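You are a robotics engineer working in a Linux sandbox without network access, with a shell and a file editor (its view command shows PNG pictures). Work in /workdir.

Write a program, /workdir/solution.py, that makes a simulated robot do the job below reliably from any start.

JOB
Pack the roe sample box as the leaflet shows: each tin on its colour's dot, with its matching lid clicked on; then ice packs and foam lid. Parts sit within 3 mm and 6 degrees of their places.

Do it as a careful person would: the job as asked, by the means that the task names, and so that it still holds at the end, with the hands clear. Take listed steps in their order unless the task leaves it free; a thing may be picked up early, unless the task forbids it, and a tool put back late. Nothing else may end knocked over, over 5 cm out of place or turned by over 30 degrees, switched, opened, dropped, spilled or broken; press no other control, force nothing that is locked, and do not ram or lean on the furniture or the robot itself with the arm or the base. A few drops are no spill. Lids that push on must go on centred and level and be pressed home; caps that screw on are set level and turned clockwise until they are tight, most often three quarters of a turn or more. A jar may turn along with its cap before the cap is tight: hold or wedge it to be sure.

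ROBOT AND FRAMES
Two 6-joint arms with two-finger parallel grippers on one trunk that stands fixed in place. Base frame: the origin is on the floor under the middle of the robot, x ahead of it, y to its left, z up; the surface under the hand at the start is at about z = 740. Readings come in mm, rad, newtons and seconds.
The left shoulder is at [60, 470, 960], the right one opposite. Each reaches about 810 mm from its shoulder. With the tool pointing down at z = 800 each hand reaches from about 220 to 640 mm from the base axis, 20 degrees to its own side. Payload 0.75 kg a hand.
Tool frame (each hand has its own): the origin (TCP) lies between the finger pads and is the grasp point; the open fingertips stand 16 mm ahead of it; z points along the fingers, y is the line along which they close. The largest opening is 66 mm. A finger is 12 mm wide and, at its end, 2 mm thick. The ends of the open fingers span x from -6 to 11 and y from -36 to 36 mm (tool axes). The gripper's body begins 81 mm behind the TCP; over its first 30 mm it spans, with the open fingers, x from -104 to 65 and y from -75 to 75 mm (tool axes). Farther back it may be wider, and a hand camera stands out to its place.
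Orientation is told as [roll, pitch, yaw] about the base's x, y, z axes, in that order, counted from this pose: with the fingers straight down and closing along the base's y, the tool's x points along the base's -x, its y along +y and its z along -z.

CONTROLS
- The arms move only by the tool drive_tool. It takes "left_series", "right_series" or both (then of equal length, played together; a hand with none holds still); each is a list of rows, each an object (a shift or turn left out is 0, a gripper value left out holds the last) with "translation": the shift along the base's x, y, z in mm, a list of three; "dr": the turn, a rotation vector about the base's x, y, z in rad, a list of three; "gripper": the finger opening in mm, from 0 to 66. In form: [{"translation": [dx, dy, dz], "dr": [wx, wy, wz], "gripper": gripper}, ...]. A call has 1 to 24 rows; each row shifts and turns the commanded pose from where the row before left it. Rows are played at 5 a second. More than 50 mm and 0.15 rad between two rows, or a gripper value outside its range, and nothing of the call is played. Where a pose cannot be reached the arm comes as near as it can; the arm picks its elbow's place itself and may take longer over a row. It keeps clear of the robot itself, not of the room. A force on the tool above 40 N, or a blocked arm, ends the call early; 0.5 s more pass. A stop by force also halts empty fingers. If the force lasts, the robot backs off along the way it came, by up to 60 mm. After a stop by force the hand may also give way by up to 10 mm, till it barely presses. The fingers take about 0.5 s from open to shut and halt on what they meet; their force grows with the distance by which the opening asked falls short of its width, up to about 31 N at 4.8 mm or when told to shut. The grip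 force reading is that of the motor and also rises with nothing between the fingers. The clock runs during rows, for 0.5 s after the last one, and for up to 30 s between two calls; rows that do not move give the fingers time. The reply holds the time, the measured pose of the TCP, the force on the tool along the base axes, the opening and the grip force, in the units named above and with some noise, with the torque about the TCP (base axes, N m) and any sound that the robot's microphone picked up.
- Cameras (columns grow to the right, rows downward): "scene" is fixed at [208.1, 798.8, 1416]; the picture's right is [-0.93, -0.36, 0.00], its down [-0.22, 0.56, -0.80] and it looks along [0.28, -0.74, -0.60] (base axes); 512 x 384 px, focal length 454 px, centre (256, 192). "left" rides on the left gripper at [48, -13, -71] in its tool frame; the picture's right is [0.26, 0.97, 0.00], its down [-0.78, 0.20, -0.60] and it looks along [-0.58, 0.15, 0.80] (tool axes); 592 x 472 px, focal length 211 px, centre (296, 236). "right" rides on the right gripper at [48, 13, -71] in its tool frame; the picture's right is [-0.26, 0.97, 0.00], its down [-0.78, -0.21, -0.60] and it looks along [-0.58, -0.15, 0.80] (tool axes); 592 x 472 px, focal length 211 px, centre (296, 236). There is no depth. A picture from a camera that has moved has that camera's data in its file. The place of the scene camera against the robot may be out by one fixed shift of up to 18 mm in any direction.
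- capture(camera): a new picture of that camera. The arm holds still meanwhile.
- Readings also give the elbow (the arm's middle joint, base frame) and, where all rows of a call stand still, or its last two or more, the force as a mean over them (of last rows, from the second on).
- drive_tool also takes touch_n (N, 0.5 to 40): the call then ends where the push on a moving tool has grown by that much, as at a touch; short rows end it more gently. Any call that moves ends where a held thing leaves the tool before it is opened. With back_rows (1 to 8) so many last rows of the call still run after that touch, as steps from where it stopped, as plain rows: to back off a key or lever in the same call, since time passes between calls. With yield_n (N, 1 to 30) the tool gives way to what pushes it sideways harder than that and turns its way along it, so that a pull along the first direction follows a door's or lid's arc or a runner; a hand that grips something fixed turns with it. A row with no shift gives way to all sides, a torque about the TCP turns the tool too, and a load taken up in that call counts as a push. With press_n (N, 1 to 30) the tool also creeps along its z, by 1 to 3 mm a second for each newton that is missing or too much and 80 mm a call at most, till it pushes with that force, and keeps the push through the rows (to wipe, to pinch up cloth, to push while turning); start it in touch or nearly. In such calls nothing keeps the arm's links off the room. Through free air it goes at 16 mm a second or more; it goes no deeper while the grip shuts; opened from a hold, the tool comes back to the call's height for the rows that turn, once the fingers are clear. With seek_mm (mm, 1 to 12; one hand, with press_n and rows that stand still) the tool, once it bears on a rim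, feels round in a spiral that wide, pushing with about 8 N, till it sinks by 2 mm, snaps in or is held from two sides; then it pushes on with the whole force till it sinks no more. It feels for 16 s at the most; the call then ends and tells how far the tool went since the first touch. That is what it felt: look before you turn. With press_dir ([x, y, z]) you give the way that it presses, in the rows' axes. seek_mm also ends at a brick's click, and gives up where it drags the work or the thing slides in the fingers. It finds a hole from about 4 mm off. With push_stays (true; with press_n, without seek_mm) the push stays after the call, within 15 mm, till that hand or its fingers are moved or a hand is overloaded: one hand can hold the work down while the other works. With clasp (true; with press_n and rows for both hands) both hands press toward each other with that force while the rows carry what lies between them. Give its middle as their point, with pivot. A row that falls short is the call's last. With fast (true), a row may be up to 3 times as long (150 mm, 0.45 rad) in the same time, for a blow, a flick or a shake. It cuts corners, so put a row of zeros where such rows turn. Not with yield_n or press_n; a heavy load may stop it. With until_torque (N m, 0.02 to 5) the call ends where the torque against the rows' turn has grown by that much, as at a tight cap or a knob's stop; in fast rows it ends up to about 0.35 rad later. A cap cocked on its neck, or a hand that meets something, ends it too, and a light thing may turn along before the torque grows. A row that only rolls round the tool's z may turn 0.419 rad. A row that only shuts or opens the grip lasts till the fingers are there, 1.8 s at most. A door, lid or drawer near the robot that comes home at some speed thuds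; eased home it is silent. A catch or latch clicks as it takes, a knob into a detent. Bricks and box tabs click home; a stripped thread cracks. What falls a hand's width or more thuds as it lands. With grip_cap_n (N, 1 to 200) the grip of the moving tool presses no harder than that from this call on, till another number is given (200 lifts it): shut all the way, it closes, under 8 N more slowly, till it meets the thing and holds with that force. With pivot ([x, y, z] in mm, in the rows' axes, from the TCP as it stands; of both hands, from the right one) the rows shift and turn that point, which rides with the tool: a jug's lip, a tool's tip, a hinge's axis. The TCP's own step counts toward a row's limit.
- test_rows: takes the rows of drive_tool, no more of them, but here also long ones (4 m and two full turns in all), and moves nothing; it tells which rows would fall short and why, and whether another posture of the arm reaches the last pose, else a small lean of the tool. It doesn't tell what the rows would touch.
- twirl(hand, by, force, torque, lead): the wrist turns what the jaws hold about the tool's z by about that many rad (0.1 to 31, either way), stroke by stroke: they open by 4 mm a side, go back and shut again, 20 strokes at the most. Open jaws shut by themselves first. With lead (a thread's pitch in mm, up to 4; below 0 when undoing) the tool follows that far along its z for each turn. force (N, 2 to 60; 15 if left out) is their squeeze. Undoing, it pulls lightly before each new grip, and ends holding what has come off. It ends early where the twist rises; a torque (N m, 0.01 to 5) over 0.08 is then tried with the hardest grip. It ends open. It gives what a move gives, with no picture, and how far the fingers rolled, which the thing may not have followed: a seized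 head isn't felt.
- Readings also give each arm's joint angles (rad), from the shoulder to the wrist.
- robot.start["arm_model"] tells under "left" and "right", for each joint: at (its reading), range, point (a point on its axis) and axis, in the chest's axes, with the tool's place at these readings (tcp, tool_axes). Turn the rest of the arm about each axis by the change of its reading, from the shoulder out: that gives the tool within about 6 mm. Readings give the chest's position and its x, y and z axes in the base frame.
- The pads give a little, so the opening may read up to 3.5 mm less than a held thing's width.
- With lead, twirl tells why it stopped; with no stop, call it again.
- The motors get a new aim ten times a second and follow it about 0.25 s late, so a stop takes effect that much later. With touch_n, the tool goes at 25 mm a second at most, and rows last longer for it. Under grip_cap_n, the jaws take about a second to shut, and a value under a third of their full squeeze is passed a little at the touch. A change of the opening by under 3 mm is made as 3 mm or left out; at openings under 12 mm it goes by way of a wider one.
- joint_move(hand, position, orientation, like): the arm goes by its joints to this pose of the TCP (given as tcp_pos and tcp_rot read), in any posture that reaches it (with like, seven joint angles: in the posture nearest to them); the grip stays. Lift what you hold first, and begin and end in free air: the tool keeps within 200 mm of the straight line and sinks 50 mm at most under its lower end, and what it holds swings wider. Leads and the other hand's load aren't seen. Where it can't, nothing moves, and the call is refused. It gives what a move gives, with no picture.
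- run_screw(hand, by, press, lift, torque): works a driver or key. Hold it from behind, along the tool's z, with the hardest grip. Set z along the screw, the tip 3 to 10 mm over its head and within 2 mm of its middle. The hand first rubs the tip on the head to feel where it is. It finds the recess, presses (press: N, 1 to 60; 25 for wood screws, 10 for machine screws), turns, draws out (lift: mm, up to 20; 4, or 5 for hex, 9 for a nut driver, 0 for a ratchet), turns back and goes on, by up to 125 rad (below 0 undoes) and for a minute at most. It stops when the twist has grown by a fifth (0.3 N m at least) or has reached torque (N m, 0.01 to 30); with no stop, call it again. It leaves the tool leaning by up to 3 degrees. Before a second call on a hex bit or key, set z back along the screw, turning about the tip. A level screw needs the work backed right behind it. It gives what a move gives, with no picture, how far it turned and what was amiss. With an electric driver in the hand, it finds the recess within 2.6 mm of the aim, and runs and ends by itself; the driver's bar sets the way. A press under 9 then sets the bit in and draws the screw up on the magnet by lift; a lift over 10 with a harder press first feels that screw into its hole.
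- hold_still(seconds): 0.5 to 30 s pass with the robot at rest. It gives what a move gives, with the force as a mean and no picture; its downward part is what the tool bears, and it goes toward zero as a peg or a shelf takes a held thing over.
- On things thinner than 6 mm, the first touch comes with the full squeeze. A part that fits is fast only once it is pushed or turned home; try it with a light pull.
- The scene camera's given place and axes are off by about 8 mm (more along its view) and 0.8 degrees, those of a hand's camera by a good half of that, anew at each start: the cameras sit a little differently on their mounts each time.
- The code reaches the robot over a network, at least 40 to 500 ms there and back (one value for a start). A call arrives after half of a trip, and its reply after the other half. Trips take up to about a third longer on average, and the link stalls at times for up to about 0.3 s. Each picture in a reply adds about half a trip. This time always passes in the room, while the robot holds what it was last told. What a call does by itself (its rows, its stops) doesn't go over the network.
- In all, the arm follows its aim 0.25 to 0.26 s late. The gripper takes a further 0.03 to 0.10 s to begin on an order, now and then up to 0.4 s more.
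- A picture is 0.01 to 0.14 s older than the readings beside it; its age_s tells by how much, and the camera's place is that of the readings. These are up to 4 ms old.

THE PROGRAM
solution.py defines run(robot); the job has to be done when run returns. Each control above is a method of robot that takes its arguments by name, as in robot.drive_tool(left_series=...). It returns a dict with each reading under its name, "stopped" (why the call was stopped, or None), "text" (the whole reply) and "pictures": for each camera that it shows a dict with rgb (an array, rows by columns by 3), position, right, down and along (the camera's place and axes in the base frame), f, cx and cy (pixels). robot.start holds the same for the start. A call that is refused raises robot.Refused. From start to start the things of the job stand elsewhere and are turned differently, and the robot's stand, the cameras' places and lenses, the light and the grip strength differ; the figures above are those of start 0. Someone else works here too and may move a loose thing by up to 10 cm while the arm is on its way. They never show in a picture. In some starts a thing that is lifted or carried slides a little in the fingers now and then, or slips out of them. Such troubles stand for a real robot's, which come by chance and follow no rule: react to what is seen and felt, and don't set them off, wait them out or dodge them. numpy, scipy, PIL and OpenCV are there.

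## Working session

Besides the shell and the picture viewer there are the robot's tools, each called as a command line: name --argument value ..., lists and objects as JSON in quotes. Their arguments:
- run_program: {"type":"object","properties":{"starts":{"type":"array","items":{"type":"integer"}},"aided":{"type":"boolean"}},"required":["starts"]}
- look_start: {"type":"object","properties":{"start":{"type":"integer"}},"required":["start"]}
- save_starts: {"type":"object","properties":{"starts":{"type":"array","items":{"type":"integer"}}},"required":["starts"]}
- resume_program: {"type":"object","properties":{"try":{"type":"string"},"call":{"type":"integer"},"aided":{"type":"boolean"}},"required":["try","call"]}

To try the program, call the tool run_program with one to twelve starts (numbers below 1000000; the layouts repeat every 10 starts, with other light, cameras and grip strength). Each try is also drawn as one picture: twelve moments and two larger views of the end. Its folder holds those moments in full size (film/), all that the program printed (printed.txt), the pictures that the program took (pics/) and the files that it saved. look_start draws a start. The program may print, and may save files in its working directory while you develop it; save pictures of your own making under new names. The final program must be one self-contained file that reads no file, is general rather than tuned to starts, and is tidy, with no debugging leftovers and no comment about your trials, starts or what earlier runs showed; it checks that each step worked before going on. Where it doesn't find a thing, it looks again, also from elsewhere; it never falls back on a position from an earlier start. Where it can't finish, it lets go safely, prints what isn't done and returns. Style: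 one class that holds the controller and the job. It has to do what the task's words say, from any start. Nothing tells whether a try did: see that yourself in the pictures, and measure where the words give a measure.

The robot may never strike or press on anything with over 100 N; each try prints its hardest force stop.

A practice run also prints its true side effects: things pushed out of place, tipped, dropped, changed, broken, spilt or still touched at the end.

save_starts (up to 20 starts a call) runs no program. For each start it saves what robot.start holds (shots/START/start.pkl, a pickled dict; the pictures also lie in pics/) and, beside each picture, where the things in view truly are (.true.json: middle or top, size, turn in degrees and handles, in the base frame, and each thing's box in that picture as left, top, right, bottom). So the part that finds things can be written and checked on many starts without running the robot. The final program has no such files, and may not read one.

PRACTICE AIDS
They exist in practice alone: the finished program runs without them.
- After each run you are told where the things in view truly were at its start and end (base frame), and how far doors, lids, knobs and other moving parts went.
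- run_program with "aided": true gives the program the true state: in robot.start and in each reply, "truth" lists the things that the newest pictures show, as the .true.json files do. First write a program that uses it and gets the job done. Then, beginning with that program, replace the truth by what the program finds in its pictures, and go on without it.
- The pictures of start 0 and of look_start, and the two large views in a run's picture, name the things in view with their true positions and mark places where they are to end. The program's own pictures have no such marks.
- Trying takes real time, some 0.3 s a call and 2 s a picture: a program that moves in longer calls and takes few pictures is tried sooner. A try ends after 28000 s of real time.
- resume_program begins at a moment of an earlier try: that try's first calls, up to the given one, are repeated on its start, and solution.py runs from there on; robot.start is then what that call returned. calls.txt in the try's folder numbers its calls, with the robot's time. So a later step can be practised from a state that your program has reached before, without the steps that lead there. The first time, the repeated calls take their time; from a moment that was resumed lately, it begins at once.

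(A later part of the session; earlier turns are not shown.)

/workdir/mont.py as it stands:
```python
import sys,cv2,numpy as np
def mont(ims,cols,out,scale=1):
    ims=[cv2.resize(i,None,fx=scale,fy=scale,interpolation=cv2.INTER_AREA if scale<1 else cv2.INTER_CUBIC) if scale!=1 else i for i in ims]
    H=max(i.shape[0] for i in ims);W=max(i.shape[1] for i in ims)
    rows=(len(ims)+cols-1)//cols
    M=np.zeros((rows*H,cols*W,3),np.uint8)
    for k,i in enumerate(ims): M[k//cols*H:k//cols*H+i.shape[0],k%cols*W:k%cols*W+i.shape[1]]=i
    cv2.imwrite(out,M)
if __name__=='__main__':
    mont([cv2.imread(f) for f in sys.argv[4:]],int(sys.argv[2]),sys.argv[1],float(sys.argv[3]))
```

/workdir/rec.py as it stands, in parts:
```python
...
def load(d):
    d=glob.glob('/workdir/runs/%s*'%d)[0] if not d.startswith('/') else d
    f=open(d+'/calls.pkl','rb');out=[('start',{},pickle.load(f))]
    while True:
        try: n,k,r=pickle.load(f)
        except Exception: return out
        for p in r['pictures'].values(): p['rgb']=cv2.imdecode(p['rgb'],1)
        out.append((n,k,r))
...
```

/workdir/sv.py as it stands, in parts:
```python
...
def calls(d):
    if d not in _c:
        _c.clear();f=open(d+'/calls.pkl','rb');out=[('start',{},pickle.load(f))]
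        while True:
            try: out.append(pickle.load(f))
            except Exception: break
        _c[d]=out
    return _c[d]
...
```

```bash
cd /workdir && cat dev.py x4.py slip.py x7.py x8.py ls.py st.py tr.py sm.py build.py ed.py
```

```text
import pickle,time,copy
np.set_printoptions(suppress=True,linewidth=200,precision=2)
class Tap:
    def __init__(s,robot): s.r=robot;s.start=robot.start;s.Refused=robot.Refused;s.n=0;s.f=open('calls.pkl','wb');pickle.dump(s.start,s.f);s.last=s.start
    def __getattr__(s,name):
        def call(**k):
            rep=getattr(s.r,name)(**k);s.n+=1;s.last=rep
            slim={a:b for a,b in rep.items() if a!='pictures'};slim['pictures']={c:{a:(cv2.imencode('.png',b)[1] if a=='rgb' else b) for a,b in p.items()} for c,p in rep.get('pictures',{}).items()}
            pickle.dump((name,k,slim),s.f);s.f.flush();return rep
        return call
LOG=open('log.txt','w')
def log(*a): print(*a,file=LOG,flush=True)
def hold_pose(at,yaw,tilt):
    R=turn('z',yaw)@turn('y',-tilt)@TOOL_DOWN[:3,:3]
    return pose(np.array(at,float)-TIP*R[:,2],R)
def up(p,z): return nudge(p,np.array([0,0,z,0,0,0.]))
def save_state(p):
    import types
    pickle.dump({k:v for k,v in vars(p).items() if k not in('robot','reply') and not isinstance(v,types.FunctionType)},open('state.pkl','wb'))
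def instrument(p,r):
    D=[1,1,1,57.3,57.3,57.3];stack=[]
    def wrapm(name,pre=None,post=None):
        f=getattr(p,name)
        def g(*a,**k):
            if pre: log(r.n,name,pre(*a,**k))
            try: o=f(*a,**k)
            except Exception as e:
                if pre: log(r.n,name,'RAISED',repr(e))
                raise
            if post:
                s=post(o,*a,**k)
                if s is not None: log(r.n,' ',name,s)
            return o
        setattr(p,name,g)
    def F(h): return 'F%s op%.1f %s %s'%(np.array(p.reply[h+'_wrist_force']).round(),p.opening[h],(p.reply['stopped'] or '')[:90],' '.join(l for l in p.reply['text'].split('\n') if 'heard' in l.lower()))
    def truth_rel(kind,at):
        T=r.last.get('truth')
        if not T: return ''
        T=T['things'] if isinstance(T,dict) else T
        B=[t for t in T if 'sample' in t['name']]
        if not B: return ''
        c=np.array(B[0]['centre'][:2]+[740.]);e=at-p.box_pose()[:3,3]+[0,0,SIZE[kind][2]/2 if kind!='cover' else 22]
        C=[t for t in T if {'tin':'roe tin','lid':'tin lid','pack':'pack','cover':'box lid'}[kind] in t['name']]
        if not C: return ''
        m=min(C,key=lambda t:np.linalg.norm(t['centre']-c-e));return 'est-true %s'%(e-(m['centre']-c)).round(1)
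    last={}
    FF=open('fits.pkl','wb')
    def fitpost(o,view,kind,*a,**k):
        if kind!='fingers' and not cur.get('mute'): pickle.dump((r.n,kind,{a:getattr(view,a) for a in ('hand','camera','f','centre','opening','read')},{a:b for a,b in vars(o).items()},p.mount,p.balance),FF);FF.flush()
        if kind not in last or o.count>last[kind].count: last[kind]=o
    def q(kind):
        o=last.pop(kind,None);return '-' if o is None else '%.2f/%d'%(o.share,o.count)
    wrapm('fit',post=fitpost);wrapm('look',post=lambda o,*a:last.clear())
    cur={}
    def inspre(step,seat): cur['step']=step;return '%s %s %s'%(step.kind,step.seat[:2,3],p.held.hand)
    def alignpost(o):
        c=p.carrying();s=p.box_pose()@cur['step'].seat;h=p.held.hand;ax=turn('z',p.bearing(h,c[:3,3]))
        return '%s box %s cont %s held %s rel(rad,tan,z) %s lean %.1f yaw %.1f inhand %s %s'%(o,q('box'),q('contents'),q(p.held.kind),((c-s)[:3,3]@ax).round(1),np.degrees(lean(c)),np.degrees(wrap(heading(c)-heading(s),np.pi)),p.held.pose[:3,3].round(1),truth_rel(p.held.kind,c[:3,3]))
    wrapm('insert',inspre,lambda o,*a:o);wrapm('align',post=alignpost)
    wrapm('sink',post=lambda o,g:'%s %s'%((between(g,p.carrying())*D).round(1),F(p.held.hand)))
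    wrapm('choose_thing',post=lambda o:'%s %s %s %s cost %.1f tilt %.0f'%(o[1].kind,o[1].colour,o[1].pose[:2,3].round(),o[0].hand,o[0].cost,np.degrees(np.arccos(-o[0].hold[2,2]*.999999))))
    wrapm('pick',lambda:'',lambda o:p.held and 'held %s op %.1f'%(p.held.pose[:3,3].round(1),p.opening[p.held.hand]))
    wrapm('learn',post=lambda o,v,f:'%s %.2f/%d/%.2f sur %.1f step %s'%(f.kind,f.share,f.count,f.shown,f.surprise,(f.step*D).round(1)) if hasattr(f,'kind') else None)
    wrapm('lower',post=lambda o,h,g,**k:'%s %s %s'%(o,(between(g,p.tool(h))*D).round(1),F(h)))
    wrapm('set_down',lambda:'');wrapm('choose_spot',post=lambda o:None if o is None else o[:2,3])
    wrapm('draw',lambda h,t,ho,l:(h,l,(t.pose@ho)[2,:3]));wrapm('press',lambda h,s:cur.update(press=1) or p.snaps>s.snaps,lambda o,h,s:cur.update(press=0) or ('clicked' if p.snaps>s.snaps else 'False'))
    wrapm('creep',post=lambda o,h,*a,**k:'%s %s'%(((p.tool(h)[:3,3]-(p.box_pose()@cur['step'].seat)[:3,3])).round(1),F(h)) if cur.get('press') else None)
    wrapm('sight_seated',post=lambda o,v,s:'box %s top %s %s %s'%(q('box'),q(s.kind+' top'),None if o is None else (between(s.seat,o)*D).round(1),'' if o is None else truth_rel(s.kind,(p.box_pose()@o)[:3,3])))
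    wrapm('detour',post=lambda o,h,pa:'%.0f'%max(distance(a,b) for a,b in zip(o,pa)) if max(distance(a,b) for a,b in zip(o,pa))>1 else None)
    g0=p.go_on
    def go_on(go):
        try: g0(go)
        except (RuntimeError,ValueError) as e: log(r.n,'recover',repr(e));raise
    p.go_on=go_on
    wrapm('look_round',lambda x,*a:x)
    def lostpre(l):
        import gzip,types
        d={k:v for k,v in vars(p).items() if k not in('robot','reply','grid','lost') and not isinstance(v,types.FunctionType)}
        V=[Record(**{**{k:x for k,x in vars(v).items() if k not in('masks','boxed')},'rgb':v.rgb.astype(np.float16)}) for v in l.views]
        pickle.dump((d,Record(**{**vars(l),'views':V}),TR[-400:]),gzip.open('lost_%d.pkl.gz'%r.n,'wb',1));cur['mute']=1;return l.kind,l.colour,len(V)
    def lostpost(o,l):
        cur['mute']=0;me,P,k=o;c=carry(P,[0,0,22 if k=='cover' else SIZE[k][2]/2]);C=[t for t in TR[-40:] if {'tin':'roe tin','lid':'tin lid','pack':'pack',FLAT:'pack','cover':'box lid'}[k] in t['name'] and (l.colour or '') in t['name']]
        m=min(C[::-1],key=lambda t:np.linalg.norm(t['centre']-c)) if C else None
        return '%s merit %.0f at %s inbox %s lean %.0f true %s'%(k,me,c.round(),carry(inverse(p.box_pose()),c).round(),np.degrees(lean(P)),m and (m['centre'],m['tilt']))
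    TR=[]
    def capt(o,h):
        t=r.last.get('truth') or [];TR.extend(t['things'] if isinstance(t,dict) else t)
    wrapm('capture',post=capt);wrapm('spot_lost',lostpre,lostpost);wrapm('turn_over',lambda:'');wrapm('lose',lambda t,x:(t.kind,x[:3,3].round()))
    wrapm('approach',lambda g,t,s:'%s hold %.0f op %.0f cost %.1f'%(g.hand,np.degrees(np.arccos(-g.hold[2,2]*.999999)),g.opening,g.cost))
    wrapm('sight_fallen',post=lambda o,v,l,s:'%s %s'%(q(l.kind),(between(l.pose,o)*D).round(1)));wrapm('survey',lambda *a:a)
    wrapm('play',post=lambda o,h,*a,**k:F(h) if o or 'heard' in p.reply['text'] else None)
def run(robot):
    import traceback
    r=Tap(robot);p=Packer(r);instrument(p,r)
    try: p.work()
    except Exception as e: log(traceback.format_exc());print(r.n,repr(e))
    print(r.n,'done',sum(s.done for s in p.steps))
def snapshot(p,name):
    import types,gzip
    pickle.dump({k:v for k,v in vars(p).items() if k not in('robot','reply','grid') and not isinstance(v,types.FunctionType)},gzip.open(name+'.pkl.gz','wb',1))
def inject(p,r,chance,far=520,once=False):
    """practice only: open the fingers somewhere on the way"""
    rng=np.random.default_rng(int(abs(r.start['pictures']['scene']['position'][0])*1000)+SEED);st={'left':None,'n':0,'done':set()}
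    tk=p.take
    def take(hand,thing,*a,**k):
        st['left']=None;o=tk(hand,thing,*a,**k)
        key=sum(s.done for s in p.steps)
        if rng.random()<chance[thing.kind] and not(once and key in st['done']): st['left']=rng.uniform(-30,110)
        return o
    p.take=take
    class Slippy:
        Refused=r.Refused;start=r.start
        def __getattr__(s,n): return getattr(r,n)
        def drive_tool(s,**k):
            if p.held is None or st['left'] is None or len(k)>1: return r.drive_tool(**k)
            key,=k;rows=k[key]
            at=p.carrying()[:3,3]
            for i,row in enumerate(rows):
                at=at+row.get('translation',[0,0,0]);q=abs(carry(inverse(p.box_pose()),at)[:2])-[163,93]
                if q.max()<(80 if p.held.kind=='cover' else 25): st['left']-=np.linalg.norm(row.get('translation',[0,0,0]))
                if st['left']<0 and len(rows)>3 and i>2:
                    st['left']=None;st['done'].add(sum(s.done for s in p.steps))
                    rows=rows[:i]+[{**row,'gripper':min(66.,p.opening[p.held.hand]+14)}]+rows[i+1:i+2]
                    r.drive_tool(**{key:rows});rep=r.drive_tool(**{key:[{'gripper':0.},{}]})
                    log(r.n,'INJECT',p.held.kind,p.held.colour,'lift/row',i)
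                    st['n']+=1
                    return {**rep,'stopped':'the held thing left the tool'}
            return r.drive_tool(**k)
    p.robot=Slippy();return st
SEED=0
def run(robot):
    import traceback
    r=Tap(robot);p=Packer(r);instrument(p,r);st=inject(p,r,dict(tin=.3,lid=.3,pack=.6,cover=.6),once=True)
    sv=p.survey;cnt=[0]
    def survey(s):
        cnt[0]+=1
        if cnt[0]>4: raise LookupError('too many surveys')
        return sv(s)
    p.survey=survey
    try: p.work()
    except Exception as e: log(traceback.format_exc());print(r.n,repr(e))
    print(r.n,'done',sum(s.done for s in p.steps),'slips',st['n'])
def run(robot):
    import traceback,gzip,glob
    d,n,*opt=open('/workdir/resume.txt').read().split()
    r=Tap(robot);p=Packer.__new__(Packer);vars(p).update(pickle.load(gzip.open(glob.glob('/workdir/runs/%s*'%d)[0]+'/states/%s.pkl.gz'%n)))
    x,y=np.meshgrid(np.arange(*GRID_X,CELL),np.arange(*GRID_Y,CELL),indexing='ij');p.grid=np.dstack([x,y,0*x]);p.robot=r
    exec(' '.join(opt));instrument(p,r)
    try: p.work()
    except Exception as e: log(traceback.format_exc());print(r.n,repr(e))
    print(r.n,'done',sum(s.done for s in p.steps))
from q6 import *
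def state(d,n):
    p=Packer.__new__(Packer);vars(p).update(pickle.load(gzip.open(glob.glob('/workdir/runs/%s*'%d)[0]+'/states/%s.pkl.gz'%n)));p.grid=GRID;return p
def plan(p,name='v/a.png',extra=()):
    im=np.zeros(p.bare.shape+(3,),np.uint8);im[p.table]=(60,60,0);im[p.bare]=(110,110,20);im[p.leaflet>0]=np.c_[0*p.leaflet[p.leaflet>0],0*p.leaflet[p.leaflet>0],80+p.leaflet[p.leaflet>0]*.6]
    im[p.footprint('box',p.box_pose())]=200
    for k,P in p.known()+list(extra): im[p.footprint(k,P)]=(0,200,255)
    cv2.imwrite(name,cv2.resize(im[::-1,::-1],None,fx=1.6,fy=1.6))
# st.py RUN: replay a recorded run, pickling the state at the start of each go
import sys,os,pickle,glob,types,cv2,gzip
def main(d):
    D=glob.glob('/workdir/runs/%s*'%d)[0];src=sorted(glob.glob('/workdir/keep/src_%s/*.py'%d[:3]));G={}
    exec(''.join(open(f).read() for f in src),G)
    class Replay:
        Refused=KeyError
        def __init__(s): s.f=open(D+'/calls.pkl','rb');s.start=pickle.load(s.f);s.n=0
        def __getattr__(s,name):
            def call(**k):
                n,kk,r=pickle.load(s.f);s.n+=1;assert n==name,(s.n,n,name)
                for p in r['pictures'].values(): p['rgb']=cv2.imdecode(p['rgb'],1)
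                return r
            return call
    r=Replay();p=G['Packer'](r);g=p.go_on;os.makedirs(D+'/states',exist_ok=True)
    K='/workdir/keep/src_%s/'%d[:3]
    if os.path.exists(K+'slip.txt'):
        G['log']=lambda *a:None;exec(open(K+'slip.txt').read(),G);x=open(K+'x7.txt').read();exec(x[x.index('inject(p'):].split('\n')[0],G,{'p':p,'r':r})
    def go_on(go):
        if r.n: pickle.dump({k:v for k,v in vars(p).items() if k not in('robot','grid') and not isinstance(v,types.FunctionType)},gzip.open(D+'/states/%d.pkl.gz'%r.n,'wb',1))
        g(go)
    p.go_on=go_on
    try: p.work()
    except EOFError: pass
    except Exception as e: print(repr(e))
    print(d,sorted(int(f.split('.')[0]) for f in os.listdir(D+'/states'))[-14:])
if __name__=='__main__':
    from multiprocessing import Pool
    Pool(2).map(main,sys.argv[1:],1)
import sys,pickle,glob,numpy as np
f=open(glob.glob('/workdir/runs/%s*'%sys.argv[1])[0]+'/calls.pkl','rb');pickle.load(f);a,b=int(sys.argv[2]),int(sys.argv[3]);last=None
for i in range(1,b+1):
    try: n,k,r=pickle.load(f)
    except EOFError: break
    T=r.get('truth') or [];T=T['things'] if isinstance(T,dict) else T
    s=' '.join('%s %s y%.0f t%s'%(t['name'][-7:],t['centre'],t['yaw'],t.get('tilt')) for t in T if any(w in t['name'] for w in sys.argv[4:]))
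    if i>=a and s and s!=last: print(i,n,s)
    last=s
import sys,re,glob,collections
for d in sorted(sum((glob.glob('/workdir/runs/%s*'%a) for a in sys.argv[1:]),[])):
    L=open(d+'/log.txt').read().split('\n');out=[];cur=None
    for l in L:
        w=l.split()
        if len(w)<2: continue
        if w[1]=='choose_thing': out.append('|%s %s%s%s%s'%(w[0],w[2][0].upper(),w[3][0] if w[3]!='None' else '',[x for x in w if x in('left','right')][0][0],w[-1]))
        elif w[1]=='recover': out.append('!'+'-'.join(l.split("'")[1].split()[-2:]))
        elif w[1]=='set_down' and 'RAISED' not in l: out.append('sd')
        elif w[1]=='play': out.append('seek' if 'sank' in l or 'felt' in l or 'feel' in l else '' if 'heard: snap' in l and 'stopped' not in l else 'PLAY('+l.split('op',1)[1][5:70].strip()+')')
        elif w[1]=='draw': out.append('DRAW')
        elif w[1]=='survey': out.append('SURVEY')
        elif '   press False' in l: out.append('noclick')
        elif 'Error' in l and 'RAISED' not in l: out.append(l[:80])
    print(d[-11:],' '.join(x for x in out if x)[:int(1500)])
import sys,glob
def source(dev=True):
    s=''.join(open(f).read() for f in sorted(glob.glob('/workdir/src/*.py')));k="spread, good.mean(), good.sum(), shown.mean()\n";assert s.count(k)==1
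    return s.replace(k,k+"            result.pixels, result.good, result.edges, result.res = pixels, good, edges[shown], np.where(strong, offsets - slopes @ change, np.nan)\n") if dev else s
if __name__=='__main__':
    open('/workdir/solution.py','w').write(source(len(sys.argv)>1)+''.join('\n\n'+open(f).read() for f in sys.argv[1:]))
def sub(f,*pairs):
    f=f if '/' in f or f.endswith('.py') and not f[1]=='_' else '/workdir/src/'+f;s=open(f).read()
    for a,b in pairs:
        assert s.count(a)==1,(f,s.count(a),a);s=s.replace(a,b)
    open(f,'w').write(s)
def between(f,a,b,new):
    f=f if '/' in f or f.endswith('.py') and not f[1]=='_' else '/workdir/src/'+f;s=open(f).read()
    i=s.index(a);j=s.index(b,i+1) if b else len(s);open(f,'w').write(s[:i]+new+s[j:])
```

```bash
cd /workdir && ls runs/032_start105 | head -20; ls runs/032_start105/states | wc -l; grep -c . runs/031_start62/printed.txt; grep -h align runs/031_start62/printed.txt | head -8; df -h /workdir | tail -1
```

```text
calls.pkl
calls.txt
film
film.png
fits.pkl
log.txt
lost_124.pkl.gz
lost_151.pkl.gz
lost_250.pkl.gz
lost_258.pkl.gz
lost_281.pkl.gz
lost_302.pkl.gz
lost_310.pkl.gz
lost_383.pkl.gz
lost_391.pkl.gz
lost_407.pkl.gz
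lost_421.pkl.gz
lost_443.pkl.gz
pics
printed.txt
52
1
/dev/vda        252G   24G   58G  29% /
```

```bash
cd /workdir && cat runs/03[12]_start*/log.txt | awk '$2=="insert" && $3!="True" && $3!="False" && $3!="RAISED"{k=$3;n=0} $2=="align"{n++; c[k" "(n>4?5:n)" "$3]++} END{for(x in c)print x,c[x]}' | sort; sed -n '/turn_over/,$p' runs/032_start105/log.txt | cut -c1-190 | head -60
```

```text
cover 1 False 10
cover 2 False 10
cover 3 False 10
cover 4 False 10
cover 5 False 17
lid 1 True 85
lid 2 True 85
lid 3 True 85
lid 4 True 85
pack 1 True 23
pack 2 True 23
pack 3 True 23
pack 4 True 23
pack 5 True 32
tin 1 False 3
tin 1 True 101
tin 2 False 3
tin 2 True 101
tin 3 False 3
tin 3 True 101
tin 4 False 3
tin 4 True 101
tin 5 True 2
137 turn_over 
142 lose ('tin', array([528., 439., 776.]))
143 look_round [528.25 439.41 775.68]
151 spot_lost ('tin', 'orange', 4)
151   spot_lost tin merit 153 at [526. 398. 764.] inbox [-545.  -10.   24.] lean 90 true ([536.0, 394.0, 763.0], 90)
151 approach left hold 40 op 66 cost 22.0
155   sight_fallen 0.80/139 [ 0.7  1.   1.   0.1 -0.   0.1]
157   sight_fallen 0.86/148 [ 0.2 -0.5 -0.1  0.1 -0.  -0.4]
159   sight_fallen 0.87/150 [-0.3  0.2 -0.3  0.1 -0.   0.3]
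162   lower True [ 0.1 -0.3 -0.3  0.2  0.1 -0.4] F[-12.   7.   6.] op66.0  
163 set_down 
163   choose_spot [390. -20.]
169   sink [-0.2  2.7 -1.3  0.4 -0.2  0.3] F[-3.  5.  5.] op44.2  
170   sink [ 0.8 -0.2  1.2  0.3 -0.3  0.3] F[-5. 11.  7.] op44.0  
171   sink [ 2.  -1.5  4.8  0.1 -0.7  0.3] F[-5.  9. 11.] op44.0  
174 pick 
174   choose_thing tin orange [392. -22.] right cost 2.2 tilt 15
174 approach right hold 15 op 66 cost 2.2
179   learn tin 0.88/103/1.00 sur 1.1 step [-1.6  0.7 -0.  -0.1  0.4 -0.5]
181   learn tin 0.86/100/1.00 sur 0.6 step [ 0.   0.2  0.2  0.   0.2 -0.3]
183   learn tin 0.85/99/1.00 sur 0.3 step [ 0.   0.1  0.4 -0.1  0.  -0.7]
185   lower True [-1.2 -1.2  0.2 -0.4 -0.2  0.3] F[-3. -6.  4.] op65.8  
186   pick held [ 4.4  0.  37.7] op 44.5
186 insert tin [-70. -35.] right
189   align True box 0.96/467 cont - held 0.92/87 rel(rad,tan,z) [ 3.7 -8.1 61.3] lean 1.3 yaw -74.8 inhand [ 5.2  0.3 36.1] est-true [-1.   0.3  0.3]
191   align True box 0.92/389 cont - held 0.85/80 rel(rad,tan,z) [ 4.2 -8.5 42.5] lean 0.6 yaw -74.9 inhand [ 5.3  0.3 36.1] est-true [-1.4 -0.7  1.5]
192   sink [ 0.8  0.7  0.5  0.5 -0.3 -0. ] F[-7. -7.  1.] op44.5  
193   sink [ 0.7  1.1  2.   0.5 -0.4 -0.1] F[2. 1. 4.] op44.5  
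194   sink [ 0.7 -1.1 -0.8  0.4 -0.4 -0.2] F[2. 1. 3.] op44.5  
195   align True box 0.93/332 cont - held 0.86/81 rel(rad,tan,z) [ 0.9 -4.4 22.6] lean 0.4 yaw -75.3 inhand [ 5.6  0.4 35.7] est-true [-1.5 -0.8  1.6]
196   sink [-0.3 -0.3  0.6  0.3 -0.1 -0.3] F[1. 2. 4.] op44.5  
197   sink [-0.3 -1.  -1.7  0.2  0.1 -0.3] F[-2. -3.  3.] op44.5  
198   sink [-0.8  0.1 -0.4  0.2  0.1 -0.3] F[-3. -3.  3.] op44.5  
199   align True box 0.94/275 cont - held 0.87/83 rel(rad,tan,z) [-0.3  0.9 12.7] lean 0.2 yaw -75.3 inhand [ 5.7  0.2 35.9] est-true [-1.9 -0.6  0.7]
200   sink [-0.6  0.8  0.2  0.   0.1 -0.2] F[-0.  0.  3.] op44.5  
201   sink [ 0.4  0.1  1.2  0.1 -0.1  0.1] F[-1.  0.  6.] op44.5  
201   insert True
204   sight_seated box 0.91/407 top 0.94/73 [-0.4  1.2 -0.1  0.4  0.3 -0. ] est-true [ 1.1 -0.6 -0.1]
204 pick 
204   choose_thing tin yellow [631. 301.] left cost 12.8 tilt 20
204 approach left hold 20 op 66 cost 12.8
208   learn tin 0.84/98/1.00 sur 0.6 step [-2.  -0.2 -0.4  0.1  0.2 -0.1]
210   learn tin 0.86/101/1.00 sur 0.3 step [ 0.3  0.   0.1  0.1  0.  -0.1]
212   learn tin 0.83/97/1.00 sur 0.2 step [ 0.1  0.1  0.3 -0.   0.  -0.4]
215   lower True [-0.5 -0.2 -0.7 -0.  -0.4  0.3] F[ 0. -0.  4.] op66.0  
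216   pick held [ 7.5  0.  35.7] op 44.8
216 set_down 
216   choose_spot [390. -20.]
221   sink [-0.9 -0.5 -0.7  0.1  0.1 -0.1] F[-7. 11.  4.] op44.8  
222   sink [-0.8 -2.1  2.3 -0.1  0.1 -0.3] F[-5.  7.  4.] op44.8  
223   sink [ 0.8 -3.4  4.6 -0.6 -0.2 -0.4] F[-2.  4.  6.] op44.8  
226 pick 
226   choose_thing tin yellow [391. -23.] right cost 1.7 tilt 10
226 approach right hold 10 op 66 cost 1.7
230   learn tin 0.85/99/1.00 sur 0.8 step [-1.6  0.2 -0.3 -0.1  0.3 -1. ]
232   learn tin 0.82/94/1.00 sur 0.9 step [-0.2 -0.1 -0.   0.1  0.3 -0.4]
234   learn tin 0.77/88/1.00 sur 0.5 step [-0.2  0.   0.3 -0.   0.2  0.1]
237   lower True [-1.2 -2.2 -2.5 -0.5  0.2 -0.2] F[ -7. -11.   4.] op65.5  
238   pick held [ 1.3  0.  35.4] op 44.8
238 insert tin [ 70. -35.] right
```

```bash
cd /workdir && awk '$1>=275' runs/032_start105/log.txt | grep -v "sink\|lower" | cut -c1-200 | head -90
```

```text
281 spot_lost ('tin', 'yellow', 4)
281   spot_lost tin merit 253 at [ 414. -108.  765.] inbox [ -38. -122.   25.] lean 178 true ([424.0, -112.0, 757.0], 180)
281 approach right hold 160 op 66 cost 150.5
284   sight_fallen 1.00/72 [ 1.2 -0.7 -0.5  1.3 -1.3 -0. ]
286   sight_fallen 0.97/70 [-1.3  0.8 -1.9 -1.3 -0.  -0.1]
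288   sight_fallen 0.97/70 [-0.1  0.2 -1.4  0.3  1.4  0. ]
292 set_down 
292 turn_over 
297 lose ('tin', array([ 682., -346.,  851.]))
298 look_round [ 682.42 -345.91  851.44]
302 spot_lost ('tin', 'yellow', 2)
302   spot_lost tin merit 68 at [ 626. -364.  755.] inbox [218.  89.  15.] lean 1 true ([634.0, -368.0, 757.0], 0)
302 recover RuntimeError('it was not found where it fell')
302 look_round [ 625.9  -364.13  738.11]
310 spot_lost ('tin', 'yellow', 6)
310   spot_lost tin merit 256 at [ 626. -364.  755.] inbox [218.  89.  15.] lean 1 true ([634.0, -368.0, 757.0], 0)
310 pick 
310   choose_thing tin yellow [ 626. -365.] right cost 2.1 tilt 15
310 approach right hold 15 op 66 cost 2.1
313   learn tin 0.79/92/1.00 sur 0.9 step [-0.3  0.2 -0.5 -0.2  0.3  1.3]
315   learn tin 0.78/91/1.00 sur 0.4 step [-0.3  0.4 -0.6 -0.1  0.1  0.1]
317   learn tin 0.79/93/1.00 sur 0.5 step [ 0.2  0.  -0.2 -0.2  0.  -0.1]
321   pick held [ 5.7 -0.  36.4] op 44.5
321 insert tin [70. 35.] right
324   align True box 0.96/369 cont 0.97/33 held 0.70/66 rel(rad,tan,z) [ 6.  11.9 62.8] lean 0.4 yaw -60.7 inhand [ 6.3  0.1 36.1] est-true [-0.1  0.4  0.8]
326   align True box 0.94/307 cont 1.00/23 held 0.82/77 rel(rad,tan,z) [ 3.3  9.1 44.1] lean 0.4 yaw -60.4 inhand [ 6.5  0.1 35.8] est-true [-1.1 -0.3  1.1]
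330   align True box 0.85/226 cont 0.00/0 held 0.81/76 rel(rad,tan,z) [ 1.9  3.2 23.1] lean 0.6 yaw -60.5 inhand [ 6.5  0.1 35.8] est-true [-0.6 -0.2  1.1]
334   align True box 0.81/177 cont 0.00/0 held 0.83/78 rel(rad,tan,z) [-0.7  0.  13.3] lean 0.4 yaw -60.7 inhand [ 6.6  0.1 35.8] est-true [-0.4 -0.2  1.3]
336   insert True
339   sight_seated box 0.97/255 top 0.88/69 [ 0.1  0.1  1.   0.4 -0.2 -0. ] est-true [-0.7 -0.   1. ]
339 pick 
339   choose_thing tin yellow [543. 306.] left cost 12.8 tilt 15
339 approach left hold 15 op 66 cost 12.8
343   learn tin 0.82/96/1.00 sur 0.8 step [ 0.6  0.4  0.2  0.1  0.3 -0.4]
345   learn tin 0.91/106/1.00 sur 0.4 step [ 0.2 -0.2 -0.   0.   0.2  0.4]
347   learn tin 0.85/100/1.00 sur 0.3 step [ 0.4  0.3  0.1 -0.1  0.1 -0.7]
350   pick held [ 5.7  0.  38.1] op 44.5
350 set_down 
350   choose_spot [390.   0.]
360 pick 
360   choose_thing tin yellow [390.  -2.] right cost 1.9 tilt 15
360 approach right hold 15 op 66 cost 1.9
364   learn tin 0.80/93/1.00 sur 0.5 step [-0.5  0.1  0.1  0.   0.2 -0.4]
366   learn tin 0.82/95/1.00 sur 0.7 step [-0.2  0.2  0.1 -0.1  0.2  0. ]
368   learn tin 0.78/91/1.00 sur 0.2 step [-0.3  0.1  0.1 -0.  -0.1  0.7]
371   pick held [ 2.9  0.  35.4] op 44.8
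371 insert tin [ 70. -35.] right
373 INJECT tin yellow lift/row 9
373 insert RAISED RuntimeError('it slipped out of the fingers')
373 recover RuntimeError('it slipped out of the fingers')
373 lose ('tin', array([ 480., -141.,  830.]))
374 look_round [ 480.07 -141.33  829.98]
383 spot_lost ('tin', 'yellow', 4)
383   spot_lost tin merit 24 at [498. -83. 789.] inbox [-63. -39.  49.] lean 44 true ([433.0, -95.0, 762.0], 92)
383 recover RuntimeError('it was not found where it fell')
383 look_round [ 480.07 -141.33  829.98]
391 spot_lost ('tin', 'yellow', 8)
391   spot_lost tin merit 249 at [425. -92. 766.] inbox [ -54. -112.   26.] lean 96 true ([433.0, -95.0, 762.0], 92)
391 approach right hold 50 op 66 cost 34.6
394   sight_fallen 0.48/65 [-4.9  3.4  8.7 -0.6  0.2  4.5]
396   sight_fallen 0.47/82 [-1.3  0.4  0.1 -0.1 -0.2  0.8]
398 approach RAISED RuntimeError('it was not where it had been seen')
398 recover RuntimeError('it was not where it had been seen')
398 look_round [435.78 -89.53 776.94]
398   detour 40
407 spot_lost ('tin', 'yellow', 5)
407   spot_lost tin merit 143 at [424. -93. 763.] inbox [ -53. -113.   23.] lean 93 true ([433.0, -95.0, 762.0], 92)
407 approach right hold 50 op 66 cost 30.3
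410   sight_fallen 0.59/80 [-2.4  4.   7.2 -0.5 -6.   3.4]
412   sight_fallen 0.47/80 [-1.   0.1 -1.  -0.1 -0.5  0.8]
412 approach RAISED RuntimeError('something is in the way')
412 recover RuntimeError('something is in the way')
412 look_round [437.83 -89.39 770.19]
412   detour 40
421 spot_lost ('tin', 'yellow', 5)
421   spot_lost tin merit 177 at [422. -89. 756.] inbox [ -57. -115.   16.] lean 95 true ([433.0, -95.0, 762.0], 92)
421 approach right hold 90 op 66 cost 52.0
425   sight_fallen 0.47/82 [ 0.1 -2.   4.1  0.1  2.1 -0.2]
427   sight_fallen 0.59/102 [-1.6 -0.7 -2.4  0.1  3.3  1.2]
429   sight_fallen 0.47/80 [-0.7  0.1  0.   0.  -0.2  0.2]
433 set_down 
433 turn_over 
438 lose ('tin', array([ 738., -433.,  766.]))
439 look_round [ 737.55 -433.43  765.7 ]
443 spot_lost ('tin', 'yellow', 2)
443   spot_lost tin merit 158 at [ 707. -424.  752.] inbox [278. 170.  12.] lean 0 true ([742.0, -426.0, 757.0], 0)
443 pick 
443   choose_thing tin yellow [ 706. -424.] right cost 3.1 tilt 25
443 approach right hold 25 op 66 cost 3.1
446   learn tin 0.85/101/1.00 sur 3.8 step [ 8.7  0.6 -6.5  0.1  0.4  0.1]
```

```bash
cd /workdir && awk '$1>=443' runs/032_start105/log.txt | grep -v "sink\|lower" | cut -c1-200 | head -40; PYTHONPATH=/workdir python3 rec.py 032_start105 3 0.7 440 442 446 448 450 457 2>&1 | tail -2; cat rec.py
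```

```text
443 spot_lost ('tin', 'yellow', 2)
443   spot_lost tin merit 158 at [ 707. -424.  752.] inbox [278. 170.  12.] lean 0 true ([742.0, -426.0, 757.0], 0)
443 pick 
443   choose_thing tin yellow [ 706. -424.] right cost 3.1 tilt 25
443 approach right hold 25 op 66 cost 3.1
446   learn tin 0.85/101/1.00 sur 3.8 step [ 8.7  0.6 -6.5  0.1  0.4  0.1]
448   learn tin 0.79/93/1.00 sur 2.8 step [ 1.7  0.4 -4.4  0.   0.5 -0.8]
450   learn tin 0.73/86/1.00 sur 2.4 step [ 2.   0.  -3.4 -0.1  0.5  0.5]
455   pick held [ 5.1  0.  30.8] op 44.8
455 insert tin [ 70. -35.] right
458   align False box 0.15/59 cont 0.38/13 held 0.90/90 rel(rad,tan,z) [13.8 12.  60.9] lean 3.2 yaw 90.0 inhand [ 6.7 -0.1 32.1] est-true [-9.2 -9.7 -2.1]
460   align False box 0.27/79 cont 0.37/10 held 0.91/91 rel(rad,tan,z) [ 7.3  8.6 41.8] lean 0.3 yaw 90.0 inhand [ 6.7 -0.2 32.2] est-true [ -7.9 -10.   -2.2]
464   align False box 0.26/56 cont 0.38/6 held 0.80/80 rel(rad,tan,z) [ 4.   2.2 23.3] lean 0.3 yaw -90.0 inhand [ 6.8 -0.2 32.1] est-true [ -7.4 -10.2  -1.7]
468   align False box 0.23/32 cont 0.32/12 held 0.86/86 rel(rad,tan,z) [ 1.  -0.3 12.6] lean 0.3 yaw 89.9 inhand [ 6.9 -0.1 32.1] est-true [-6.8 -9.9 -1.4]
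471   insert False
471 recover RuntimeError('it did not go in')
471 insert tin [ 70. -35.] right
474   align False box 0.15/57 cont 0.33/12 held 0.87/88 rel(rad,tan,z) [14.2 12.4 60.3] lean 0.4 yaw 89.6 inhand [ 6.5 -0.  32.2] est-true [-8.1 -9.1 -2.7]
476   align False box 0.24/72 cont 0.42/11 held 0.91/91 rel(rad,tan,z) [ 7.5  8.5 42. ] lean 0.3 yaw 89.9 inhand [ 6.5 -0.1 32.2] est-true [-7.7 -9.9 -2. ]
480   align False box 0.24/49 cont 0.42/8 held 0.84/84 rel(rad,tan,z) [ 1.8  3.6 23.7] lean 0.5 yaw 89.8 inhand [ 6.6 -0.2 32.1] est-true [ -7.1 -10.1  -1.3]
484   align False box 0.34/45 cont 0.32/13 held 0.85/85 rel(rad,tan,z) [-0.3  0.5 12.8] lean 0.5 yaw 89.7 inhand [ 6.7 -0.1 32.1] est-true [-7.3 -9.8 -1.2]
487   insert False
487 recover RuntimeError('it did not go in')
487 insert tin [ 70. -35.] right
490   align False box 0.17/69 cont 0.39/12 held 0.84/85 rel(rad,tan,z) [16.3 11.8 60.1] lean 0.6 yaw 89.8 inhand [ 6.7 -0.1 31.9] est-true [-8.  -9.6 -1.9]
492   align False box 0.24/77 cont 0.48/13 held 0.89/89 rel(rad,tan,z) [ 9.7  7.7 43.3] lean 0.1 yaw -89.9 inhand [ 6.5 -0.1 32. ] est-true [-7.4 -9.5 -1.7]
496   align False box 0.20/43 cont 0.39/7 held 0.81/81 rel(rad,tan,z) [ 4.5  2.8 23.6] lean 0.3 yaw 90.0 inhand [ 6.6 -0.1 31.9] est-true [-7.3 -9.4 -1.4]
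500   align False box 0.26/37 cont 0.25/9 held 0.88/88 rel(rad,tan,z) [ 1.4 -0.4 13.4] lean 0.2 yaw 89.8 inhand [ 6.7 -0.1 31.8] est-true [-7.4 -9.7 -1.6]
503   insert False
503 recover RuntimeError('it did not go in')
503 set_down 
503   choose_spot [ 610. -400.]
512 pick 
512   choose_thing tin yellow [ 584. -347.] right cost 2.1 tilt 10
512 approach right hold 10 op 66 cost 2.1
515   learn tin 0.80/94/1.00 sur 2.7 step [ 0.5 -4.5 -4.6  0.   0.5  0.2]
518   learn tin 0.80/95/1.00 sur 1.5 step [ 4.3 -3.  -2.6 -0.3  0.   0.6]
521   learn tin 0.79/94/1.00 sur 1.0 step [ 1.5  0.1 -1.7 -0.   0.  -0.1]
533 pick RAISED RuntimeError('the fingers did not get round it')
533 recover RuntimeError('the fingers did not get round it')
    import pickle,sys,cv2,numpy as np,glob
ModuleNotFoundError: No module named 'cv2'
import pickle,sys,cv2,numpy as np,glob
from mont import mont
def load(d):
    d=glob.glob('/workdir/runs/%s*'%d)[0] if not d.startswith('/') else d
    f=open(d+'/calls.pkl','rb');out=[('start',{},pickle.load(f))]
    while True:
        try: n,k,r=pickle.load(f)
        except Exception: return out
        for p in r['pictures'].values(): p['rgb']=cv2.imdecode(p['rgb'],1)
        out.append((n,k,r))
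if __name__=='__main__':
    C=load(sys.argv[1]);ims=[]
    for n in map(int,sys.argv[4:]):
        while C[n][0]!='capture': n-=1
        im=np.ascontiguousarray(list(C[n][2]['pictures'].values())[0]['rgb'][:340,60:520,::-1] if sys.argv[3][0]=='c' else list(C[n][2]['pictures'].values())[0]['rgb'][...,::-1]);cv2.putText(im,str(n),(4,20),0,.7,(255,0,255),2);ims.append(im)
    mont(ims,int(sys.argv[2]),'/workdir/v/a.png',float(sys.argv[3].lstrip('c')))
```

```bash
cd /workdir && cat > /tmp/e.py <<'E'
from rec import *
C=load('032_start105')
for n in (313,324,368,391,410,421,423,425,429,431,433,435,436,437,438,440,442,446,458,474,515):
    r=C[n][2]
    while 'right_joint angles' not in r: n-=1;r=C[n][2]
    print(n,C[n][0],r['right_joint angles'],r['right_tcp_pos'],r['right_wrist_force'],r['stopped'],r['chest position'])
E
PYTHONPATH=/workdir:$PYTHONPATH python3 /tmp/e.py; python3 rec.py 032_start105 3 0.7 313 324 429 446 458 515
```

```text
312 drive_tool [0.15, 0.744, 0.0, 1.145, 0.115, 1.023, -0.775] [628.6, -363.7, 853.2] [0.4, 0.1, 4.1] None [-0.0, 0.0, 960.1]
323 drive_tool [0.49, 0.728, 0.0, 1.175, -0.042, 0.941, -0.075] [580.3, -199.7, 855.9] [10.1, 5.1, -1.0] None [-0.0, 0.0, 960.1]
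367 drive_tool [1.016, 0.806, 0.0, 1.22, -0.215, 0.857, 0.546] [392.9, 5.7, 802.9] [1.8, 1.4, 4.6] None [-0.0, 0.0, 960.1]
390 drive_tool [0.749, 0.691, 0.0, 0.724, 0.038, 1.669, -1.164] [453.5, -93.1, 1000.3] [-13.2, -13.0, -4.6] None [-0.0, 0.0, 960.1]
409 drive_tool [1.1, 0.623, 0.0, 1.576, -0.974, 0.955, -1.59] [409.6, -80.5, 850.6] [5.9, 12.0, -5.3] None [-0.0, 0.0, 960.1]
420 drive_tool [0.876, 0.71, 0.0, 0.693, 0.042, 1.677, -1.159] [404.9, -43.3, 999.1] [-3.6, -5.2, -1.3] None [-0.0, 0.0, 960.1]
423 drive_tool [0.848, 0.634, 0.0, 1.358, -0.079, 0.993, -2.295] [421.1, -80.3, 847.3] [2.5, 2.2, 4.2] None [-0.0, 0.0, 960.1]
424 drive_tool [0.848, 0.634, 0.0, 1.358, -0.08, 0.993, -2.295] [421.0, -80.4, 847.0] [0.5, 1.4, 3.4] None [-0.0, 0.0, 960.1]
428 drive_tool [0.81, 0.756, 0.0, 1.325, 0.014, 0.986, -2.386] [420.7, -87.6, 792.1] [-8.5, -7.8, 2.8] None [-0.0, 0.0, 960.1]
431 drive_tool [0.812, 0.784, 0.0, 1.333, 0.016, 0.942, -2.386] [420.5, -86.3, 775.5] [0.3, 2.3, 3.9] None [-0.0, 0.0, 960.1]
433 drive_tool [0.813, 0.789, 0.0, 1.347, 0.016, 0.925, -2.382] [418.5, -86.9, 769.9] [-2.6, -3.4, 5.7] None [-0.0, 0.0, 960.1]
435 drive_tool [0.267, 0.955, 0.0, 1.152, 1.436, -0.721, -1.183] [745.8, -417.9, 869.7] [-14.8, -3.6, 3.7] None [-0.0, 0.0, 960.1]
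436 drive_tool [0.264, 1.108, 0.0, 1.117, 1.272, -0.735, -0.976] [744.7, -417.7, 799.0] [-10.5, -2.5, 5.2] None [-0.0, 0.0, 960.1]
437 drive_tool [0.264, 1.108, 0.0, 1.117, 1.262, -0.735, -0.967] [745.3, -417.8, 799.8] [-1.8, -0.3, 0.4] None [-0.0, 0.0, 960.1]
438 drive_tool [0.262, 1.011, 0.0, 1.166, 1.328, -0.719, -1.058] [744.1, -418.4, 838.4] [17.5, 4.7, -10.4] None [-0.0, 0.0, 960.1]
440 drive_tool [0.075, 0.621, 0.0, 1.054, 3.035, -1.079, -3.053] [656.5, -444.2, 954.0] [-17.6, 0.1, -4.2] None [-0.0, 0.0, 960.1]
442 drive_tool [0.075, 0.623, 0.0, 1.052, 3.035, -1.061, -3.061] [660.4, -443.5, 955.2] [-14.5, 0.7, -1.0] None [-0.0, 0.0, 960.1]
445 drive_tool [0.105, 0.887, 0.0, 0.922, 3.032, -0.866, -3.056] [710.4, -418.8, 855.3] [-18.3, -0.6, 0.8] None [-0.0, 0.0, 960.1]
457 drive_tool [0.656, 0.517, 0.0, 1.63, 2.674, -0.646, -2.244] [510.7, -190.9, 851.5] [1.1, 1.5, 3.2] None [-0.0, 0.0, 960.1]
473 drive_tool [0.672, 0.503, 0.0, 1.674, 2.576, -0.595, -2.138] [508.3, -189.9, 851.0] [0.7, 2.2, 4.3] None [-0.0, 0.0, 960.1]
514 drive_tool [0.271, 0.461, 0.0, 1.698, 2.948, -0.45, -3.065] [583.2, -342.0, 865.2] [1.8, 0.9, -6.8] None [-0.0, 0.0, 960.1]
```

```bash
cd /workdir && cat > /tmp/e.py <<'E'
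import pickle,glob,numpy as np,os
for d in sorted(glob.glob('runs/02[1-9]*')+glob.glob('runs/03*')):
    if not os.path.exists(d+'/calls.pkl'): continue
    f=open(d+'/calls.pkl','rb');pickle.load(f);J={'left':[],'right':[]};n=0
    while True:
        try: _,k,r=pickle.load(f);n+=1
        except Exception: break
        for h in J:
            if h+'_joint angles' in r: J[h].append([n]+r[h+'_joint angles'])
    s=''
    for h in J:
        a=np.array(J[h])
        if len(a) and (a[:,6].min()<0.25 or abs(a[:,5]).max()>1.6): s+=' %s min j5 %.2f @%d max j4 %.2f'%(h,a[:,6].min(),a[a[:,6].argmin(),0],abs(a[:,5]).max())
    if s: print(d[5:],s)
E
python3 /tmp/e.py; python3 - <<'E'
import pickle
s=pickle.load(open('/workdir/runs/032_start105/calls.pkl','rb'))
for h in ('left','right'): print(h,s['arm_model'][h]['range'],s['arm_model'][h]['axis'],s['arm_model'][h]['at'])
E
```

```text
021_start22  left min j5 0.17 @433 max j4 0.88 right min j5 0.42 @591 max j4 1.75
021_start25  right min j5 0.07 @461 max j4 1.21
022_start37  left min j5 0.20 @514 max j4 1.01
023_start42  right min j5 0.25 @552 max j4 0.81
024_start46  left min j5 0.35 @517 max j4 1.64
024_start47  right min j5 0.16 @543 max j4 0.74
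024_start48  right min j5 0.37 @684 max j4 1.83
024_start50  left min j5 0.42 @132 max j4 1.66
025_start52  left min j5 0.21 @427 max j4 0.86
025_start53  left min j5 0.22 @443 max j4 0.98
025_start55  right min j5 0.07 @496 max j4 1.21
025_start59  left min j5 0.24 @335 max j4 0.73
030_start60  left min j5 0.69 @28 max j4 1.67
031_start62  left min j5 0.23 @508 max j4 0.88
031_start65  right min j5 0.13 @451 max j4 0.95
031_start66  left min j5 0.21 @504 max j4 1.09
032_start100  right min j5 -0.37 @188 max j4 1.37
032_start102  left min j5 0.17 @570 max j4 1.65
032_start105  right min j5 -1.08 @440 max j4 3.04
032_start106  left min j5 0.24 @559 max j4 1.08
left [[-3.05433, 3.05433], [-1.81514, 1.22173], [0.0, 0.0], [0.03491, 3.10669], [-3.05433, 3.05433], [-1.8326, 2.19911], [-3.05433, 3.05433]] [[0.0, 0.0, -1.0], [0.7681, 0.6404, 0.0], [0.0, 0.0, 0.0], [0.7681, 0.6404, 0.0], [-0.6359, 0.7628, -0.1172], [0.7681, 0.6403, -0.0003], [0.0093, -0.0107, 0.9999]] [0.87581, 0.1206, 0.0, 1.33273, 0.00035, 1.70239, 0.87232]
right [[-3.05433, 3.05433], [-1.81514, 1.22173], [0.0, 0.0], [0.03491, 3.10669], [-3.05433, 3.05433], [-1.8326, 2.19911], [-3.05433, 3.05433]] [[0.0, 0.0, 1.0], [-0.7915, 0.6112, 0.0], [0.0, 0.0, 0.0], [-0.7915, 0.6112, 0.0], [0.6065, 0.7854, -0.1234], [-0.7915, 0.6112, 0.0], [-0.0096, -0.0124, -0.9999]] [0.91316, 0.31974, 0.0, 1.37462, 0.0, 1.46276, 0.90844]Traceback (most recent call last):
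  File "/tmp/e.py", line 4, in <module>
    f=open(d+'/calls.pkl','rb');pickle.load(f);J={'left':[],'right':[]};n=0
                                ~~~~~~~~~~~^^^
EOFError: Ran out of input
```

```bash
cd /workdir && awk '$1>=440 && $1<=456' runs/031_start65/log.txt | cut -c1-150 | grep -v sink; awk '$1>=176 && $1<=200' runs/032_start100/log.txt | cut -c1-150| grep -v sink; cat > /tmp/e.py <<'E'
from rec import *
for d,h,ns in (('031_start65','right',range(448,455)),('032_start100','right',range(185,194))):
  C=load(d)
  for n in ns:
    r=C[n][2]
    if h+'_joint angles' in r: print(n,len(C[n][1].get(h+'_series',[])),r[h+'_joint angles'],r[h+'_tcp_pos'],r['stopped'])
E
PYTHONPATH=/workdir:$PYTHONPATH python3 /tmp/e.py; cat q6.py
```

```text
441   align True box 0.92/44 cont 0.92/55 held 0.73/91 rel(rad,tan,z) [ 0.1  0.8 12.7] lean 0.5 yaw -45.0 inhand [ 4.2 -0.1 16.1] 
443   insert True
446   sight_seated box 0.89/72 top 0.85/127 [-1.1  0.1  1.4 -0.4 -0.6  0. ] 
446 press False
450   creep [-3.5 -4.2 27.1] F[ 6.  2. 10.] op0.0  
451   play F[ 7.  1. 14.] op0.0  heard: snap
451   creep [-5.4 -4.1 25.8] F[ 7.  1. 14.] op0.0  heard: snap
452   creep [-4.3 -4.4 27.9] F[-11.  -8.   3.] op0.0  
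453   press clicked
453 pick 
453   choose_thing lid orange [450.  75.] right cost 8.8 tilt 35
453 approach right hold 35 op 66 cost 8.8
176 insert RAISED RuntimeError('it does not show in the fingers')
176 recover RuntimeError('it does not show in the fingers')
176 insert tin [70. 35.] right
178 insert RAISED RuntimeError('it does not show in the fingers')
178 recover RuntimeError('it does not show in the fingers')
178 insert tin [70. 35.] right
180 insert RAISED RuntimeError('it does not show in the fingers')
180 recover RuntimeError('it does not show in the fingers')
180 set_down 
180   choose_spot [290.   0.]
180   detour 40
190 pick 
190   choose_thing tin yellow [302.  10.] right cost 1.5 tilt 5
190 approach right hold 5 op 66 cost 1.5
193   learn tin 0.72/86/1.00 sur 1.4 step [ 3.2 -1.6  6.6  1.2 -0.8 -0.1]
196   learn tin 0.76/90/1.00 sur 0.7 step [ 0.4 -0.9 -0.5  0.  -0.3 -0.2]
199   learn tin 0.78/89/1.00 sur 0.9 step [-1.   1.9  0.4 -0.2  0.2  1.5]
448 3 [0.63, 0.784, 0.0, 1.325, 0.325, 0.309, -0.534] [570.3, -73.5, 830.4] None
449 6 [0.634, 0.819, 0.0, 1.321, 0.339, 0.278, -0.545] [570.4, -72.6, 812.6] None
450 4 [0.635, 0.815, 0.0, 1.356, 0.436, 0.209, -0.644] [570.1, -72.1, 811.3] None
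451 5 [0.641, 0.808, 0.0, 1.403, 0.637, 0.131, -0.841] [567.8, -72.6, 809.9] None
452 8 [0.635, 0.82, 0.0, 1.319, 0.328, 0.278, -0.539] [569.7, -72.2, 812.0] None
453 6 [0.635, 0.78, 0.0, 1.309, 0.265, 0.356, -0.464] [566.8, -73.7, 831.2] None
454 13 [1.112, 1.054, 0.0, 0.654, -0.609, 1.038, 0.981] [444.4, 85.8, 861.0] None
185 9 [0.976, 0.323, 0.0, 2.026, -1.372, -0.059, 1.372] [335.5, -41.9, 876.6] None
186 20 [1.094, 0.586, 0.0, 2.018, 0.117, -0.29, -0.037] [302.6, -14.6, 784.4] None
187 4 [1.101, 0.609, 0.0, 2.021, 0.134, -0.367, -0.037] [304.0, -10.2, 782.5] None
188 1 [1.101, 0.609, 0.0, 2.021, 0.138, -0.368, -0.038] [304.0, -10.1, 782.5] None
189 2 [1.129, 0.637, 0.0, 2.04, 0.154, -0.353, -0.045] [285.8, -17.8, 760.5] None
190 7 [1.129, 0.518, 0.0, 2.056, 0.211, -0.232, -0.103] [284.3, -18.8, 798.3] None
191 11 [1.121, 0.408, 0.0, 2.004, 0.593, -0.03, -0.492] [285.1, -12.0, 842.5] None
192 2 [1.121, 0.408, 0.0, 2.004, 0.595, -0.028, -0.492] [285.1, -11.9, 842.7] None
import gzip,os
from t5 import *
x,y=np.meshgrid(np.arange(*GRID_X,CELL),np.arange(*GRID_Y,CELL),indexing='ij');GRID=np.dstack([x,y,0*x])
NM={'tin':'roe tin','lid':'tin lid','pack':'pack',FLAT:'pack','cover':'box lid'}
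def mid(kind,P): return carry(P,[0,0,22 if kind=='cover' else SIZE[kind][2]/2])
def load(f):
    d,lost,TR=pickle.load(gzip.open(f));p=Packer.__new__(Packer);vars(p).update(d);p.grid=GRID;p.lost=lost
    for v in lost.views: v.rgb=v.rgb.astype(np.float32);p.prepare(v)
    K=[mid(k,P) for k,P in p.known() if k==lost.kind];C=[t for t in TR[-50:] if NM[lost.kind] in t['name'] and (lost.colour or '') in t['name'] and all(np.linalg.norm(k-t['centre'])>17 for k in K)]
    return p,lost,C[-1] if C else None
def files(args):
    out=[]
    for a in args:
        r,_,n=a.partition(':');out+=sorted(glob.glob('/workdir/runs/%s*/lost_%s.pkl.gz'%(r,n or '*')),key=lambda f:(f.split('/')[3],int(f.split('_')[-1][:-7])))
    return out
def name(f): return f.split('/')[3]+':'+f.split('_')[-1][:-7]
def one(f):
    p,lost,t=load(f);t0=time.time();m,P,lost.kind=p.spot_lost(lost);c=mid(lost.kind,P)
    e=np.linalg.norm(c-t['centre']) if t else -1;a=np.degrees(lean(P))-t['tilt'] if t else 0
    return '%s %s %s v%d tilt %s d %.0f %s e %.0f a %.0f m %.0f %s %.0fs'%(name(f),lost.kind,lost.colour,len(lost.views),t and t['tilt'],np.linalg.norm(lost.pose[:2,3]-t['centre'][:2]) if t else -1,'ok' if t and e<14 and abs(a)<10 else 'WRONG',e,a,m,getattr(p,'dbg',''),time.time()-t0)
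if __name__=='__main__':
    from multiprocessing import Pool
    for s in Pool(2).imap(one,files(sys.argv[1:])): print(s[4:],flush=True)
```

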